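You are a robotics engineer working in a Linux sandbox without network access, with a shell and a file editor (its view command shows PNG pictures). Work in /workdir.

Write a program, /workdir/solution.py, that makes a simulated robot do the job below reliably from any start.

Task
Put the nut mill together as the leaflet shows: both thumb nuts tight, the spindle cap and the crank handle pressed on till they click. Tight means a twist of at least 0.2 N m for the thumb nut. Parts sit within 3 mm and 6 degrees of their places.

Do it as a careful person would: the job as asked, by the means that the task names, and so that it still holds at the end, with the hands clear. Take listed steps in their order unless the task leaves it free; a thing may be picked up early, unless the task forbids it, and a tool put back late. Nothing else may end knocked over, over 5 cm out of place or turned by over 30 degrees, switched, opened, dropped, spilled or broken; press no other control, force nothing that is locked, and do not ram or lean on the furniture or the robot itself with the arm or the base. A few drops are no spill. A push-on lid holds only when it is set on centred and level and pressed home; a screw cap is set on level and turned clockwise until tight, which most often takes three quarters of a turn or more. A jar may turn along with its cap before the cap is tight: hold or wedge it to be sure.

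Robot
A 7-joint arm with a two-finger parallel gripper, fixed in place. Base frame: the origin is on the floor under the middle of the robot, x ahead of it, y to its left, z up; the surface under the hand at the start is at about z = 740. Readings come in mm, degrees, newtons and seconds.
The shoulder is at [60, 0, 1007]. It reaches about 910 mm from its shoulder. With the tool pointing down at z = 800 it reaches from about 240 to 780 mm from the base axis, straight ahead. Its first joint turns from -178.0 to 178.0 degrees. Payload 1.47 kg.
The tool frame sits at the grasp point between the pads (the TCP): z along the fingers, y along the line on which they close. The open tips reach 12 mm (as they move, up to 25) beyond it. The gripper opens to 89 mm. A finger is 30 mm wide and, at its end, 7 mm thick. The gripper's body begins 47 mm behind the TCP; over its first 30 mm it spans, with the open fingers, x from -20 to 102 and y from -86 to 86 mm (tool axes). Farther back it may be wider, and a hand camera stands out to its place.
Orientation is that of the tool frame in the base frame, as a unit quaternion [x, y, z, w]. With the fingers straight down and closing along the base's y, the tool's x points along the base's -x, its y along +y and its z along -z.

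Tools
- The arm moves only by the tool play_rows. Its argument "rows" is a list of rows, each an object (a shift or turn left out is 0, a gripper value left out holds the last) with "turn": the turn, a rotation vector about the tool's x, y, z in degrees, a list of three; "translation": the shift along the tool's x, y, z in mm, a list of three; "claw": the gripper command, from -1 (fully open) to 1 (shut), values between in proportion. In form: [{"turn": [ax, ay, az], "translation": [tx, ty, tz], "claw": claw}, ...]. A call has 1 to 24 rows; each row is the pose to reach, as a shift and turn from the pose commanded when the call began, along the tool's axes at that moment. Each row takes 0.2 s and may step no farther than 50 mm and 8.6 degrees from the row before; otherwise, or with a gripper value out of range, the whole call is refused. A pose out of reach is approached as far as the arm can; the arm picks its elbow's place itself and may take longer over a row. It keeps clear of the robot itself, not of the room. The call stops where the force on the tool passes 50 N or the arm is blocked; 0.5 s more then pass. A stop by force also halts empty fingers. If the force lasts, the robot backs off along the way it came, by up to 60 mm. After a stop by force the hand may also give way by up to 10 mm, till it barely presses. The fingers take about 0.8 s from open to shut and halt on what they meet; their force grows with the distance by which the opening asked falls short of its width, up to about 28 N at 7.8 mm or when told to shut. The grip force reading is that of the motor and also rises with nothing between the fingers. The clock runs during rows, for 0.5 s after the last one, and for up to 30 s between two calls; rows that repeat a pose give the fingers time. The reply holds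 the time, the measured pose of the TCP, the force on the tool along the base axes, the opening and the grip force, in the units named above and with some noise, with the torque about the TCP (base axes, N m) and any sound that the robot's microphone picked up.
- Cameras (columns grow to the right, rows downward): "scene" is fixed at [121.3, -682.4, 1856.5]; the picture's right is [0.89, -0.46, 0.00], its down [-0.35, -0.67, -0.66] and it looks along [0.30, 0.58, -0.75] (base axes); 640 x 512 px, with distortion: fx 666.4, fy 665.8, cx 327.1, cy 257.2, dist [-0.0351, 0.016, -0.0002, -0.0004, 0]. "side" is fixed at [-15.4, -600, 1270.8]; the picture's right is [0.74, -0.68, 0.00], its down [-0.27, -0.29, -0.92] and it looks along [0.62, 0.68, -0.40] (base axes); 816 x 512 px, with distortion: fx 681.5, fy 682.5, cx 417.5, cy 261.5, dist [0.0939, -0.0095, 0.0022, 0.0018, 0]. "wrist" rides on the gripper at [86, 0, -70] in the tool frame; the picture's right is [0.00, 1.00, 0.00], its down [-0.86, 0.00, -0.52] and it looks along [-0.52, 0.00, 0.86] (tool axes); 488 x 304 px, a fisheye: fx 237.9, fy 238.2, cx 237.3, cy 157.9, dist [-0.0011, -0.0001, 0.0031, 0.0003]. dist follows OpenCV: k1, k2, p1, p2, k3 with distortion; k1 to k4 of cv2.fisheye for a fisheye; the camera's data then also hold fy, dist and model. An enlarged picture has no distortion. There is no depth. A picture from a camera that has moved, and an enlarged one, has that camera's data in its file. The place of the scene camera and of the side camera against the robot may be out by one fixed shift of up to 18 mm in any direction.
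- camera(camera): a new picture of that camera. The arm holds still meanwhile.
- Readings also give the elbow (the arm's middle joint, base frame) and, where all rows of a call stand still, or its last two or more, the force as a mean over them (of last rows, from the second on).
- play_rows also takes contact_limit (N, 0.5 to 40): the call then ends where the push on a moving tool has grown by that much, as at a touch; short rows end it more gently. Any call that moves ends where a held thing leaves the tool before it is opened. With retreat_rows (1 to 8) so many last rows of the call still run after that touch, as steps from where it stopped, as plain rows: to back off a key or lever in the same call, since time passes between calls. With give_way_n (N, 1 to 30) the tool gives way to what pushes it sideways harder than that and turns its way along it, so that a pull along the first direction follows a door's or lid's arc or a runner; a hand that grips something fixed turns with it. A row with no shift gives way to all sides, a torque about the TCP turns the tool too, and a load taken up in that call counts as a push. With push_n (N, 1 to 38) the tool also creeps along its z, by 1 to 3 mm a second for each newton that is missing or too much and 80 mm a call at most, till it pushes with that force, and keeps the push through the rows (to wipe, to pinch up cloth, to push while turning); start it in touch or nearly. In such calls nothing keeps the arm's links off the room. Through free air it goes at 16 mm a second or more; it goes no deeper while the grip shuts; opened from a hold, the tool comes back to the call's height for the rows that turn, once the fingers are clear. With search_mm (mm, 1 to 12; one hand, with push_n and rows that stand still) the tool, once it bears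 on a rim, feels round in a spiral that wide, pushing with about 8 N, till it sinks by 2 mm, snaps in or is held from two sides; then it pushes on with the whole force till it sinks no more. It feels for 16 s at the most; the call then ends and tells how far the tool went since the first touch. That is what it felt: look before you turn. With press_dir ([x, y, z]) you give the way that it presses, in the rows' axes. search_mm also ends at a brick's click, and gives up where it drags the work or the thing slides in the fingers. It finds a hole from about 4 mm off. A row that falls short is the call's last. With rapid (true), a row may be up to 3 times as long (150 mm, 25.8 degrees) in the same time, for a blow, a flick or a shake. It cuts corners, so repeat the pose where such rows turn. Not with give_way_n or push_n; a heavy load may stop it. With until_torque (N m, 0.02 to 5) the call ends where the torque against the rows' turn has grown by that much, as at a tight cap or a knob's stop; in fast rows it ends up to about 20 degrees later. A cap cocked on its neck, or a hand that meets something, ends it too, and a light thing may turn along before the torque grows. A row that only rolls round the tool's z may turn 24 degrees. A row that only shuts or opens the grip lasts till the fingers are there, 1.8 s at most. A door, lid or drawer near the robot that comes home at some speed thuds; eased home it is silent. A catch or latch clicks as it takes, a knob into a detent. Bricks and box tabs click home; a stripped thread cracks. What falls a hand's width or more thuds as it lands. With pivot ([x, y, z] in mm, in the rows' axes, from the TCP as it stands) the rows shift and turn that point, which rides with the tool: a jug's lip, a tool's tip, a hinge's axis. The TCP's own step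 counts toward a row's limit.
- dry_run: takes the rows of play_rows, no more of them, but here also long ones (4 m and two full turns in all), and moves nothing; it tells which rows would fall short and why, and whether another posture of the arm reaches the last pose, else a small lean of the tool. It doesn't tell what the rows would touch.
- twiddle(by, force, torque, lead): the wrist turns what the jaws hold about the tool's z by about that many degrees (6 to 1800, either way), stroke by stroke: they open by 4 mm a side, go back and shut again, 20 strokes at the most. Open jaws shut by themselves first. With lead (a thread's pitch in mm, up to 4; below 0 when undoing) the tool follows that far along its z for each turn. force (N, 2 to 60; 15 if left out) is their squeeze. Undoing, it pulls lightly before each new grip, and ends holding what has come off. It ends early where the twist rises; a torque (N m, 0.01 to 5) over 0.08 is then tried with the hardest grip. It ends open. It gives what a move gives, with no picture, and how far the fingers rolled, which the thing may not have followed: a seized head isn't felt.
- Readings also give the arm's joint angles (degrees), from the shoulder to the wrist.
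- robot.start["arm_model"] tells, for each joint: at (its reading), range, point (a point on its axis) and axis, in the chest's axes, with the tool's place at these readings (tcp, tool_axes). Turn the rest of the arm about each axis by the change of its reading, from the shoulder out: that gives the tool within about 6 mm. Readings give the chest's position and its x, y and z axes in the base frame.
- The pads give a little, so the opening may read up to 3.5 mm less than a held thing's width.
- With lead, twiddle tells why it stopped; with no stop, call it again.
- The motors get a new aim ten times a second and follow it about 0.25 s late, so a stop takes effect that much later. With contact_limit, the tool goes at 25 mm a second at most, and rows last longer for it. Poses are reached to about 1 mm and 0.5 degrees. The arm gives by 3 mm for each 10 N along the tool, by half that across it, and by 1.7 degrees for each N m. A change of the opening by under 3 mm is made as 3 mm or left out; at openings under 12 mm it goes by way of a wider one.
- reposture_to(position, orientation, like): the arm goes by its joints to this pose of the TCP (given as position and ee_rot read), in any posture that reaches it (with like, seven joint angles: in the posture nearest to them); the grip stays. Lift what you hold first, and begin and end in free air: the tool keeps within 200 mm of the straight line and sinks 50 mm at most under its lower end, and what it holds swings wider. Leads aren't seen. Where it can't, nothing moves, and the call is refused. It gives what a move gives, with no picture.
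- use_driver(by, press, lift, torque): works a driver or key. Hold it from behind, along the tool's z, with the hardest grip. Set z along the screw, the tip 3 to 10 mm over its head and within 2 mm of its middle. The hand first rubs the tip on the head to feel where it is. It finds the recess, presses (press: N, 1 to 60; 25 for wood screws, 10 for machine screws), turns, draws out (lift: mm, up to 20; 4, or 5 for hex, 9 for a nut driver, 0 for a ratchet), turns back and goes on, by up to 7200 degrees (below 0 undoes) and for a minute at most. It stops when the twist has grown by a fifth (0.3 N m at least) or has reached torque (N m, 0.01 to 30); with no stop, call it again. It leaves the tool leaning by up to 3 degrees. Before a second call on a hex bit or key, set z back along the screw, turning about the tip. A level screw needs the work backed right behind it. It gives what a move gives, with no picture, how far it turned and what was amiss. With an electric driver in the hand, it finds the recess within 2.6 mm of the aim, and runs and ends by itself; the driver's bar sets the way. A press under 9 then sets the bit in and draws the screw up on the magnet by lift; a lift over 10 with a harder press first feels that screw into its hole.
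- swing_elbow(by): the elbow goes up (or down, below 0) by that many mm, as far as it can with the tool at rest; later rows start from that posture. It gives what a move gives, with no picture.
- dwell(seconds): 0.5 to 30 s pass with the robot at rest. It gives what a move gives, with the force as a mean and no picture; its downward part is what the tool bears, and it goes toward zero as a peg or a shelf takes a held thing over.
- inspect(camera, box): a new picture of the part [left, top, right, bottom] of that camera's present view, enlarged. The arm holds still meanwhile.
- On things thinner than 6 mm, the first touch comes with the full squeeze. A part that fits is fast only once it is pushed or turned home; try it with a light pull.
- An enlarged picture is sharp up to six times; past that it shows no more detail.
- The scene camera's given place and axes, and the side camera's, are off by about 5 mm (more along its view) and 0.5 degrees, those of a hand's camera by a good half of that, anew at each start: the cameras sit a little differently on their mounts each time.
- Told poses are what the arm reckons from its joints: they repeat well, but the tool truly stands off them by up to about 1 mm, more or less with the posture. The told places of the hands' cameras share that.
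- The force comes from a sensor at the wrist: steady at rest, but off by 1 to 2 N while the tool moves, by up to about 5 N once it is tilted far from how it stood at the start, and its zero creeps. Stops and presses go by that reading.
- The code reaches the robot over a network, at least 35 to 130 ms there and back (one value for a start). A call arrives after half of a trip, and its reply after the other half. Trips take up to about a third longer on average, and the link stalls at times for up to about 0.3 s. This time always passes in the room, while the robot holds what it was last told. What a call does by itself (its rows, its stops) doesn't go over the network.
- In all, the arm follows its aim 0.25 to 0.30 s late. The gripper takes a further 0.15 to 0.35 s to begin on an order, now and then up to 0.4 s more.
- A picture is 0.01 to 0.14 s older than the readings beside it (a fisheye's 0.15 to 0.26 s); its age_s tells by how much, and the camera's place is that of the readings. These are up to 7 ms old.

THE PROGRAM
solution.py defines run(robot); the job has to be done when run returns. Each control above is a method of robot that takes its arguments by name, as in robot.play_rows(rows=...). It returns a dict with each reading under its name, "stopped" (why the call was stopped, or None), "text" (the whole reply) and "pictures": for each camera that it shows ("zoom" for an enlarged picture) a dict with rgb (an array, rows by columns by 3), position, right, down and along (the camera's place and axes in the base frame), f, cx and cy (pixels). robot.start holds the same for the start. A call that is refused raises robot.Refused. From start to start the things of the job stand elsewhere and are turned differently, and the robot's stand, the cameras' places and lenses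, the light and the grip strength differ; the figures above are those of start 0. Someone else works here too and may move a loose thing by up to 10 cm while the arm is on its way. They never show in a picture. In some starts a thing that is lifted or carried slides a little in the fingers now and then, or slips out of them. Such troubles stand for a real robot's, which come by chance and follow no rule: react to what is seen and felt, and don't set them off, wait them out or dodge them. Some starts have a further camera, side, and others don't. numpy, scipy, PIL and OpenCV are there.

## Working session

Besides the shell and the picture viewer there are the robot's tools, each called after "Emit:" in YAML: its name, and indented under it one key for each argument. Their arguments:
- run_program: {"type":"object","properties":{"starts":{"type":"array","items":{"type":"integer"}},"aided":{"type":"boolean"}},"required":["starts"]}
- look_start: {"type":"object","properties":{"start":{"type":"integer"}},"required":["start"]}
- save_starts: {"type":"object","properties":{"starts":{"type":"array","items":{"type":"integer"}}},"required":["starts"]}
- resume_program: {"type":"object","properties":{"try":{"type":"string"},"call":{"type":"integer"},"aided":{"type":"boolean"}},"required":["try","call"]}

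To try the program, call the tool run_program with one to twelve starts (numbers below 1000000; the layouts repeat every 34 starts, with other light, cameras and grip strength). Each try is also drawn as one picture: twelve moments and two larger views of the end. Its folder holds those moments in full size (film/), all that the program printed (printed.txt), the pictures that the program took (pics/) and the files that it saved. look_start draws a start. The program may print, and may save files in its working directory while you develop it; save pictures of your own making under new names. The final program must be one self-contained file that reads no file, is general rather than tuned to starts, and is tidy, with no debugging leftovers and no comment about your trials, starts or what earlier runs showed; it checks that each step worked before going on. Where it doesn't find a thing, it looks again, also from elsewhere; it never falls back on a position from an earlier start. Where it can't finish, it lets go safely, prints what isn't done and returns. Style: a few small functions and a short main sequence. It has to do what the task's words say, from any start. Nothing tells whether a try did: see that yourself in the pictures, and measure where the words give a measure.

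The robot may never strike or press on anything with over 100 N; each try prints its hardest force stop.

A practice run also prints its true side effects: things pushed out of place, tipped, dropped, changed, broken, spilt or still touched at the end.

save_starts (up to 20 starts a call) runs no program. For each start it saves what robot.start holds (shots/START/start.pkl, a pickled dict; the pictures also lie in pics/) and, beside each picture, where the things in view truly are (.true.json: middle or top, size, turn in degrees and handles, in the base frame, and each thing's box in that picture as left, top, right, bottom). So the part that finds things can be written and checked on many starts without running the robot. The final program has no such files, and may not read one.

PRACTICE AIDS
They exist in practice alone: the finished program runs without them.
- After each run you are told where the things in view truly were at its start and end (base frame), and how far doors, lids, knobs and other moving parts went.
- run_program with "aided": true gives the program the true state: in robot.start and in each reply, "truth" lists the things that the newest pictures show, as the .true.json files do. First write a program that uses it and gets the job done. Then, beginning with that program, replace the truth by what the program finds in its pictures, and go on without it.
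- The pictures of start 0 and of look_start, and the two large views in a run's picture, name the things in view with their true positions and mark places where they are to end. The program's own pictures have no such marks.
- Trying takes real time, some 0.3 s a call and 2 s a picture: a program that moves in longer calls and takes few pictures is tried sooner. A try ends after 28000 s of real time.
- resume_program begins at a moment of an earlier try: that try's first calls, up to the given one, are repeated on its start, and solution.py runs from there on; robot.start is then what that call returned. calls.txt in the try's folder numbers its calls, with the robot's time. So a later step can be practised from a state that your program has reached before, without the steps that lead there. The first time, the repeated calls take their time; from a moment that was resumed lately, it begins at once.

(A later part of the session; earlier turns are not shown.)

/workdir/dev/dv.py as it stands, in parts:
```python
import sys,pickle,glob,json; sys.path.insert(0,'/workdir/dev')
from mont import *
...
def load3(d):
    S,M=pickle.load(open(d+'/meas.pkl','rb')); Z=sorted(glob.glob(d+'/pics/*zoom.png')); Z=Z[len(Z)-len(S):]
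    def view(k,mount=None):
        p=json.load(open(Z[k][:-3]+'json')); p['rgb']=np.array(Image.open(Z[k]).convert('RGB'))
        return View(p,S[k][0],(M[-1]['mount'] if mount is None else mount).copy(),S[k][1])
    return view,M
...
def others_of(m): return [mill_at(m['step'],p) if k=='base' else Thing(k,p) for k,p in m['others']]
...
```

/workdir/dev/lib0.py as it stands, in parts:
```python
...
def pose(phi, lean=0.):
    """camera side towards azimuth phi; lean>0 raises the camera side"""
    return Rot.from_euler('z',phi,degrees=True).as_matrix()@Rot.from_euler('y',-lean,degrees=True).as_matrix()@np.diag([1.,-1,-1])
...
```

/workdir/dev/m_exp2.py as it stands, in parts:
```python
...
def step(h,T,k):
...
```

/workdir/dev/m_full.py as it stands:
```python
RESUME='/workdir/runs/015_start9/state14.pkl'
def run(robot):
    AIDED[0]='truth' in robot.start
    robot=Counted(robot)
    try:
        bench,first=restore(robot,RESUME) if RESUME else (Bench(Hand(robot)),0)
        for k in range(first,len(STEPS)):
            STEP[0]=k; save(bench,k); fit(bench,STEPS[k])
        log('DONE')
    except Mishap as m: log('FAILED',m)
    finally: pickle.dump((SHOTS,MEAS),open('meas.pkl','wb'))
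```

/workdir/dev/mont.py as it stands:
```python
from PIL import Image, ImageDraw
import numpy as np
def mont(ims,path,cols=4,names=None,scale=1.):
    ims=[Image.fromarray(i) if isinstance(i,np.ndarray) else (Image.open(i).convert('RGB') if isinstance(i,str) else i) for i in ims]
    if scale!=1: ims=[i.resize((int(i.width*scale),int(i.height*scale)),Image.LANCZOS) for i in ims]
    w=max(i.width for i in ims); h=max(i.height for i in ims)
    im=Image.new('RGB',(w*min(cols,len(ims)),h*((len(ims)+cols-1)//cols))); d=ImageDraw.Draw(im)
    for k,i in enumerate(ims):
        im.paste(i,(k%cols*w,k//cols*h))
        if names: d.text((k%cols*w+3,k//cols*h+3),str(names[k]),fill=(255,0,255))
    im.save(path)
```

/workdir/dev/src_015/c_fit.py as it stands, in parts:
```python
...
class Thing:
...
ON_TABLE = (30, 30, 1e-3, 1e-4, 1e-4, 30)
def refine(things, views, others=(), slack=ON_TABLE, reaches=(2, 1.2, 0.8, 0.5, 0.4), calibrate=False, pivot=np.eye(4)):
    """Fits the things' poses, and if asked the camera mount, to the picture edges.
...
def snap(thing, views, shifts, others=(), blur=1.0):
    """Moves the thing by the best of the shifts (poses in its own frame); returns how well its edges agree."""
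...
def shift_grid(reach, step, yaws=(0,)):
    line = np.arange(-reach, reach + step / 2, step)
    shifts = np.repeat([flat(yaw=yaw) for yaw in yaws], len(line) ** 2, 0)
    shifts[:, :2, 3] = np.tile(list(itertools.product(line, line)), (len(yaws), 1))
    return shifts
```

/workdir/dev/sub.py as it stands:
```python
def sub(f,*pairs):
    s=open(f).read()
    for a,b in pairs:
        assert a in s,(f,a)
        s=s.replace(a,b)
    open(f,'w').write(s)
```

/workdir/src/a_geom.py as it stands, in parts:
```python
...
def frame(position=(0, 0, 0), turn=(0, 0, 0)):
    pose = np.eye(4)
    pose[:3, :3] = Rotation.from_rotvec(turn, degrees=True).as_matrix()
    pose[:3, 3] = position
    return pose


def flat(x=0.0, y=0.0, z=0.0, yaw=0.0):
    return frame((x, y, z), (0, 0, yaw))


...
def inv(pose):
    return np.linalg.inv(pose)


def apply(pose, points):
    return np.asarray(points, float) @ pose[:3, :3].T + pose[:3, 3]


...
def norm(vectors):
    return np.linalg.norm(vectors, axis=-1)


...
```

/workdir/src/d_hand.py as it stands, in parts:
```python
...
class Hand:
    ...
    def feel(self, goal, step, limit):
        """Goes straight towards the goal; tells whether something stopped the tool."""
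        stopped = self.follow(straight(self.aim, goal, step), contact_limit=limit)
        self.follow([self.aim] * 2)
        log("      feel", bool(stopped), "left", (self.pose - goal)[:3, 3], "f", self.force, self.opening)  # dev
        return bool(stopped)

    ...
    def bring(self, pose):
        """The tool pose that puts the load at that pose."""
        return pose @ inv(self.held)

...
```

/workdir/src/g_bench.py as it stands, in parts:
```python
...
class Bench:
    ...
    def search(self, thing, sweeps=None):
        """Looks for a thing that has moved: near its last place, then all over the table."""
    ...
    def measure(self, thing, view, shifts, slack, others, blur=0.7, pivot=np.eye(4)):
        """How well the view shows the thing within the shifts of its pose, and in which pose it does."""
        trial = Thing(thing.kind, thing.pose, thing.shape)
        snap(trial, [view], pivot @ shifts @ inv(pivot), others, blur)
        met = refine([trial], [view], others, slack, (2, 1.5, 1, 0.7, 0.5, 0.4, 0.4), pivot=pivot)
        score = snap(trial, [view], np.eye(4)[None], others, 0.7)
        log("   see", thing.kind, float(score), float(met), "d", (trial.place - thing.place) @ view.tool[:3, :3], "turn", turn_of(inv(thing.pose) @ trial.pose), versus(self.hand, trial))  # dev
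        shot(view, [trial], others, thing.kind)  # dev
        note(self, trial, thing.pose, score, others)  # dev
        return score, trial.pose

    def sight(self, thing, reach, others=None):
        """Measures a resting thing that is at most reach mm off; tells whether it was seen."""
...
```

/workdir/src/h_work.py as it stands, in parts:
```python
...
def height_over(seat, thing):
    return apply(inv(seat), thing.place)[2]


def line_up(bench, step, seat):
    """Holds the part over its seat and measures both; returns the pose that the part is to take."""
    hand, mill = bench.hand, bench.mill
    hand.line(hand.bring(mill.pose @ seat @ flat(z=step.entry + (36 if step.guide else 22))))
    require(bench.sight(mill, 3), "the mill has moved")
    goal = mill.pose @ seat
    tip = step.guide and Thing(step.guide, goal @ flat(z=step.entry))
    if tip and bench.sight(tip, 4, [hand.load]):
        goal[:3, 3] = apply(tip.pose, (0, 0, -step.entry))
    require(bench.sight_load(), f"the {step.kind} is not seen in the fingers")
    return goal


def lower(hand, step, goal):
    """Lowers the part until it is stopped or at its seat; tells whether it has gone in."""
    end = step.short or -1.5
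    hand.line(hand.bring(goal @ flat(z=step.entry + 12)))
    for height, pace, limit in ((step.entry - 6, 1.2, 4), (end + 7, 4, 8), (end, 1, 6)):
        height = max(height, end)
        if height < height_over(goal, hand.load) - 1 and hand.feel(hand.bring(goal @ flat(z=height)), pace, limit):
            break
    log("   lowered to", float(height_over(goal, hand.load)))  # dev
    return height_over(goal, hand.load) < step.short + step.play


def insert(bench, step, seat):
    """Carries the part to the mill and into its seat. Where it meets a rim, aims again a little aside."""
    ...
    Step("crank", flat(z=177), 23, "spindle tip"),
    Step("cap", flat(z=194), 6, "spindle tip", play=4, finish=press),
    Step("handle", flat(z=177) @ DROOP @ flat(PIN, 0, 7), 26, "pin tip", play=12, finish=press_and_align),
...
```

```bash
cd /workdir; cut -c1-220 runs/016_start9/log.txt;  python3 -c "
import sys,glob; sys.path.insert(0,'dev')
from mont import *
L=sorted(glob.glob('runs/016_start9/o*.png'))
L=[l for l in L if 'crank' in l or 'pin' in l]+L[-2:]
mont(L,'pics/m1.png',4,[l[8:] for l in L],0.8)
"
```

```text
[498] === step 14 t 1058.30
[498] plan cap 3.74 [  8.83 391.01 767.48   6.17   0.  ] [ 14.78 597.64 961.48   1.49  -0.  ]
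[500]    see cap 0.70 0.58 d [ 0.79 -0.33 -0.  ] turn [ 0.  0. -0.] err [2.1 0.5 0. ] t0
[502]    see cap 0.75 0.95 d [-1.16  0.48  0.  ] turn [-0.  0.  0.] err [ 1.1 -0.2  0. ] t0
[505]       feel False left [-0.05 -0.76  1.32] f [0.24 0.05 0.17] 32.40
[506]    see cap 0.72 0.96 d [-0.33  0.14  0.  ] turn [-0.  0.  0.] err [ 0.8 -0.5  0. ] t0
[507]    grasped 22.00 [0.32 0.23 0.24]
[510]    see cap 0.59 0.95 d [-0.01  0.91  0.08] turn [-0.01  0.05 -0.  ] err [ 0.9  0.1 -0.2] t1
[510]    see cap 0.59 0.96 d [-0.41  0.92  0.35] turn [-0.22  0.67  0.  ] err [ 0.5  0.  -0.4] t1
[511]    see base 0.61 0.78 d [ 0.33 -0.23 -0.  ] turn [ 0.    0.   -0.04] err [ 1.1 -0.2  0. ] t0
[513]    see base 0.63 0.76 d [0.13 0.02 0.  ] turn [-0.    0.    0.06] err [ 1.3 -0.2  0. ] t0
[514]    see spindle tip 0.35 0.84 d [-0.27  1.05  0.02] turn [0. 0. 0.] 
[515]    see cap 0.58 0.96 d [-0.01  0.01 -0.01] turn [-0.01  0.04 -0.  ] err [ 0.7  0.  -0.3] t1
[515]    see cap 0.58 0.97 d [-0.34  0.    0.2 ] turn [-0.15  0.61 -0.  ] err [ 0.3 -0.1 -0.6] t1
[518]       feel True left [0.67 0.58 3.74] f [0.29 0.06 0.28] 22.00
[518]    lowered to 3.75
[520]       feel False left [-0.9  -0.37  0.4 ] f [-0.08 -0.04 -0.12] 22.00
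[522]       feel False left [-0.5  -0.14  2.7 ] f [-0.42 -0.25  3.69] 22.00
[524]       feel False left [-0.11 -0.02  5.4 ] f [-2.48 -0.81  8.18] 22.00
[525]       > ['heard: snap'] [-4.2 -0.4 11. ] 22.00
[526]       feel False left [-0.42  0.2   7.4 ] f [-4.03 -0.34 10.83] 22.00
[526]    pressed [ -0.5    0.47 193.15] True [-4.03 -0.34 10.83]
[530]    see cap 0.69 0.94 d [0.47 0.3  0.09] turn [-0.01  0.03  0.  ] err [ 0.8  0.6 -0.1] t0
[530]    see cap 0.40 0.50 d [ 0.02  0.21 -3.97] turn [-0.01  0.02  0.  ] err [0.3 0.6 4. ] t0
[531] SEAT cap 0.69 0.40 [ 0.17  0.53 -0.09] -0.00 TRUE [  1.   1. 194.] tilt 0 yaw 71.0
[532] === step 15 t 1104.30
[534]    see crank 0.51 0.77 d [0.78 0.09 0.1 ] turn [ 0.01 -0.    0.14] err [1.2 1.2 3.5] t3
[535] CRANK 0.51 0.14 TRUE [  1.3   0.8 174. ] tilt 3 yaw 1.0
[535] plan handle 3.43 [ 24.44 684.6  777.35  35.56   0.  ] [  8.45 586.28 957.85  82.98   3.6 ]
[537]    see handle 0.78 0.83 d [ 0.57 -0.34  0.01] turn [ 0. -0. -0.] 
[539]    see handle 0.78 0.86 d [ 0.09 -0.36  0.  ] turn [0. 0. 0.] 
[542]       feel False left [-0.26  0.58  1.35] f [ 0.24  0.14 -0.06] 38.90
[543]    see handle 0.66 0.86 d [0.24 0.31 0.  ] turn [ 0. -0. -0.] 
[544]    grasped 27.70 [ 0.22  0.11 -0.05]
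[547]    see handle 0.56 0.86 d [ 0.02  0.63 -0.15] turn [0.01 0.04 0.  ] 
[547]    see handle 0.56 0.84 d [ 0.27  0.62 -0.39] turn [-0.09  0.15 -0.  ] 
[548]    see base 0.69 0.74 d [ 1.17 -0.06  0.08] turn [-0.   -0.    0.44] err [1.2 0.9 0. ] t0
[550]    see base 0.69 0.73 d [ 0.25 -0.21  0.02] turn [-0.   -0.   -0.01] err [0.9 1.2 0. ] t0
[551]    see pin tip 0.32 0.95 d [0.21 0.28 0.  ] turn [-0. -0. -0.] 
[552]    see handle 0.57 0.87 d [ 0.01 -0.   -0.02] turn [0.01 0.05 0.  ] 
[552]    see handle 0.57 0.85 d [ 0.21 -0.01 -0.21] turn [-0.06  0.1  -0.  ] 
[555]       feel False left [-0.27 -0.6  -0.08] f [ 0.13  0.39 -0.03] 27.70
[557]       feel False left [-0.84 -0.51 -0.41] f [ 0.54  0.45 -0.18] 27.70
[559]       feel False left [-0.22 -0.75  1.98] f [ 0.5  -0.77  3.21] 27.70
[559]    lowered to 0.52
[561]       feel False left [ 0.28 -1.45  4.07] f [ 0.45 -1.07  6.36] 27.70
[563]       feel False left [ 0.89 -1.96  6.26] f [ 0.43 -1.3   9.82] 27.70
[565]       feel False left [ 1.88 -2.36  8.85] f [ 0.6  -2.12 12.75] 27.70
[566]       > ['heard: snap'] [-0.1 -3.6 14.5] 27.70
[567]       feel False left [ 2.56 -2.97  9.95] f [ 0.13 -3.62 14.44] 27.70
[567]    pressed [ 66.3    3.1  177.07] True [ 0.13 -3.62 14.44]
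[568]    crank off 2.07
[572]    see handle 0.76 0.77 d [ 0.07  0.02 -0.61] turn [ 0.04 -0.04  0.  ] 
[572]    see handle 0.72 0.51 d [ 0.09  0.05 -1.45] turn [-0.01 -0.01 -0.  ] 
[573] SEAT handle 0.76 0.72 [-0.06  0.02  0.61] -0.00 
[574] DONE
```

View /workdir/pics/m1.png

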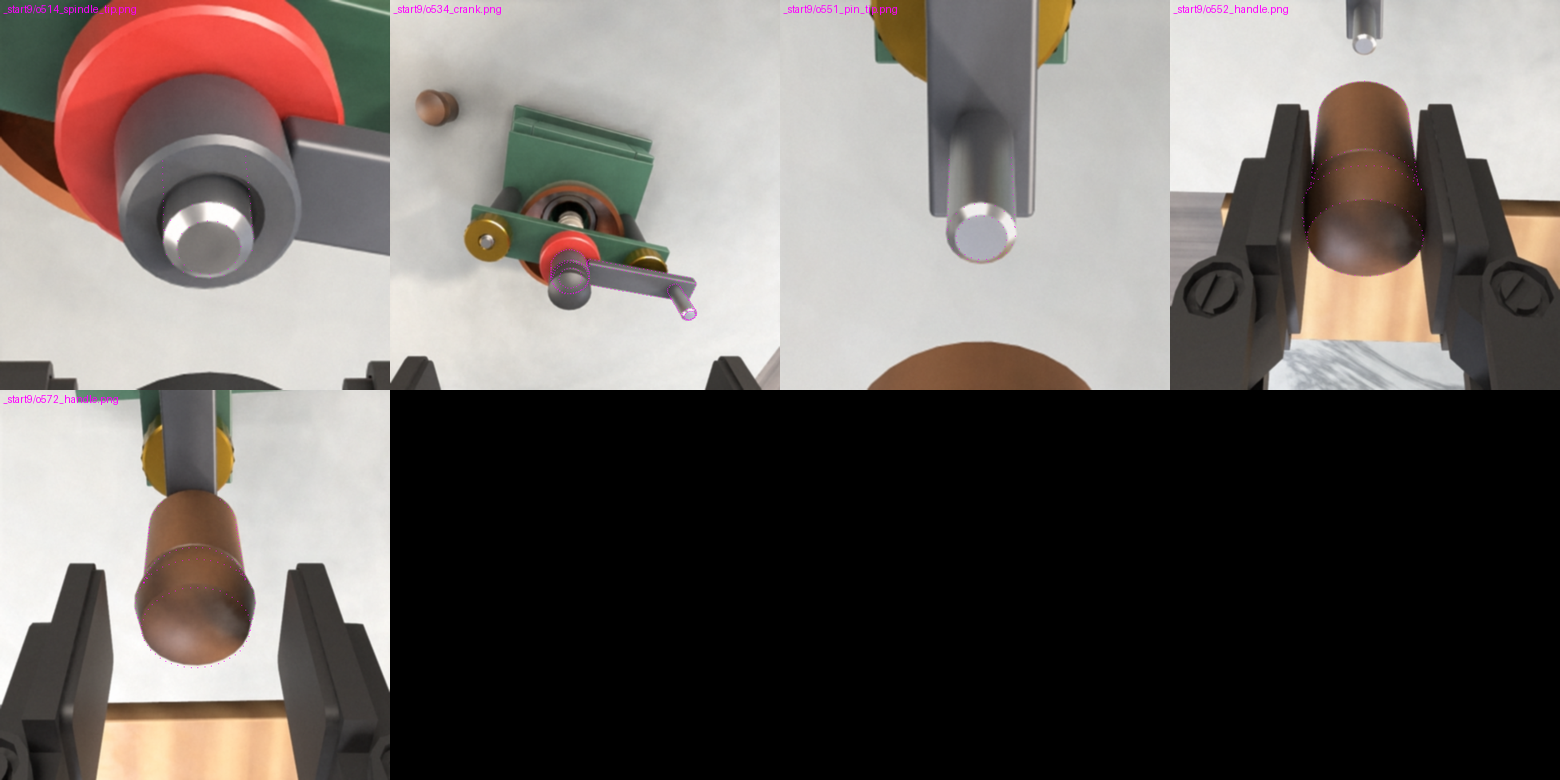

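```bash
cd /workdir; cat > dev/t_x.py <<'E'
from dv import *
import collections
R=collections.defaultdict(list)
rng=np.random.default_rng(0)
for r in ('015_start1','015_start6','015_start9','015_start2','016_start9'):
    view,M=load3('runs/'+r)
    for m in M:
        if 'tip' not in m['kind'] or m['score']<0.01 or (m['kind']=='pin tip' and r[:3]=='015'): continue
        v=view(m['shot']); O=others_of(m); t=Thing(m['kind'],m['after'])
        s=[snap(t,[v],np.eye(4)[None],O,b) for b in (0.7,0.5,0.35,0.25)]
        f=Thing(m['kind'],frame((0,0,0))@m['after']@flat(*(9*apply(inv(m['after'])@v.tool,(0,1,0))[:2]-9*apply(inv(m['after'])@v.tool,(0,0,0))[:2])))
        snap(f,[v],shift_grid(4,.5),O,0.6); refine([f],[v],O,ON_TABLE,(2,1.5,1,.7,.5,.4,.4))
        R[m['kind']].append(s+[snap(f,[v],np.eye(4)[None],O,b) for b in (0.7,0.5,0.35,0.25)]+[norm(m['after'][:3,3]-m['before'][:3,3])])
for k,l in R.items():
    l=np.array(l); print(k,len(l),'\nmin',l.min(0),'\nmed',np.median(l,0),'\nmax',l.max(0))
E
python3 dev/t_x.py; cat runs/015_start*/log.txt | grep " see " | python3 -c "
import sys,re,collections
D=collections.defaultdict(list)
for l in sys.stdin:
    m=re.search(r'see (\D+) (-?\d\.\d+) (\d\.\d+)',l); D[m.group(1)].append(float(m.group(2)))
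for k,v in D.items(): v.sort(); print(k,len(v),v[:9],v[len(v)//2])
"
```

```text
spindle tip 17 
min [0.27 0.4  0.48 0.53 0.08 0.09 0.09 0.08 0.16] 
med [0.39 0.54 0.59 0.64 0.19 0.2  0.2  0.17 0.59] 
max [0.63 0.73 0.77 0.8  0.25 0.3  0.31 0.28 1.32]
stud tip 14 
min [0.3  0.33 0.34 0.34 0.04 0.06 0.05 0.04 0.09] 
med [0.47 0.57 0.62 0.66 0.19 0.21 0.21 0.19 0.42] 
max [0.6  0.67 0.7  0.72 0.43 0.44 0.4  0.36 5.36]
pin tip 1 
min [0.32 0.48 0.58 0.63 0.22 0.23 0.21 0.2  0.35] 
med [0.32 0.48 0.58 0.63 0.22 0.23 0.21 0.2  0.35] 
max [0.32 0.48 0.58 0.63 0.22 0.23 0.21 0.2  0.35]
cup 36 [0.41, 0.43, 0.46, 0.5, 0.66, 0.67, 0.67, 0.69, 0.69] 0.73
base 113 [0.54, 0.54, 0.55, 0.56, 0.58, 0.58, 0.58, 0.59, 0.59] 0.65
deck 50 [0.36, 0.43, 0.45, 0.54, 0.65, 0.66, 0.68, 0.68, 0.69] 0.72
burr ring 38 [-0.0, 0.33, 0.38, 0.4, 0.42, 0.59, 0.6, 0.61, 0.61] 0.67
spindle 36 [0.32, 0.35, 0.39, 0.4, 0.45, 0.46, 0.48, 0.51, 0.51] 0.54
auger 36 [0.41, 0.42, 0.43, 0.46, 0.46, 0.47, 0.49, 0.49, 0.49] 0.53
spindle tip 17 [0.0, 0.27, 0.28, 0.3, 0.31, 0.33, 0.36, 0.39, 0.39] 0.39
sleeve 75 [0.32, 0.37, 0.42, 0.42, 0.43, 0.46, 0.54, 0.62, 0.64] 0.77
stud tip 14 [0.3, 0.34, 0.35, 0.42, 0.42, 0.45, 0.47, 0.47, 0.48] 0.47
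hopper 36 [0.42, 0.48, 0.5, 0.55, 0.79, 0.79, 0.79, 0.79, 0.8] 0.83
bridge 35 [0.14, 0.19, 0.7, 0.71, 0.71, 0.71, 0.72, 0.72, 0.72] 0.76
nut 54 [0.03, 0.03, 0.14, 0.26, 0.37, 0.59, 0.59, 0.61, 0.61] 0.75
collar 27 [0.31, 0.55, 0.6, 0.6, 0.61, 0.61, 0.61, 0.61, 0.62] 0.63
red ring 27 [0.46, 0.49, 0.53, 0.7, 0.7, 0.7, 0.7, 0.71, 0.71] 0.72
crank 29 [0.28, 0.33, 0.36, 0.39, 0.45, 0.46, 0.47, 0.48, 0.48] 0.52
cap 27 [0.39, 0.45, 0.45, 0.51, 0.57, 0.57, 0.63, 0.64, 0.68] 0.73
handle 27 [-0.02, 0.05, 0.13, 0.3, 0.36, 0.44, 0.44, 0.46, 0.47] 0.54
pin tip 3 [0.1, 0.21, 0.35] 0.21
```

```bash
cd /workdir; cat > /tmp/e.py <<'E'
import sys; sys.path.insert(0,'/workdir/dev')
from sub import sub
sub('src/g_bench.py',('score = snap(trial, [view], np.eye(4)[None], others, 0.7)','score = snap(trial, [view], np.eye(4)[None], others, 0.35 if "tip" in thing.kind else 0.7)'))
sub('src/h_work.py',('bench.sight(tip, 4, [hand.load])','bench.sight(tip, 2 if step.guide == "stud tip" else 3, [hand.load])'),
 ('play=4, finish=press','play=5, finish=press'),
 ('''        height = max(height, end)
        if height < height_over(goal, hand.load) - 1 and hand.feel(hand.bring(goal @ flat(z=height)), pace, limit):
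            break
''','''        tool = hand.bring(goal @ flat(z=max(height, end)))
        if tool[2, 3] < hand.pose[2, 3] - 1 and hand.feel(tool, pace, limit) and hand.feel(tool, 1, limit):
            break
'''))
E
python3 /tmp/e.py; sed -i "s#^RESUME=.*#RESUME=None#" dev/m_full.py; dev/build.sh dev/common.py dev/m_full.py; bash dev/lint.sh; df -h /workdir | tail -1; du -sh runs
```

```text
undefined: set()
/dev/vda        252G  2.9G   79G   4% /
1.4G	runs
```

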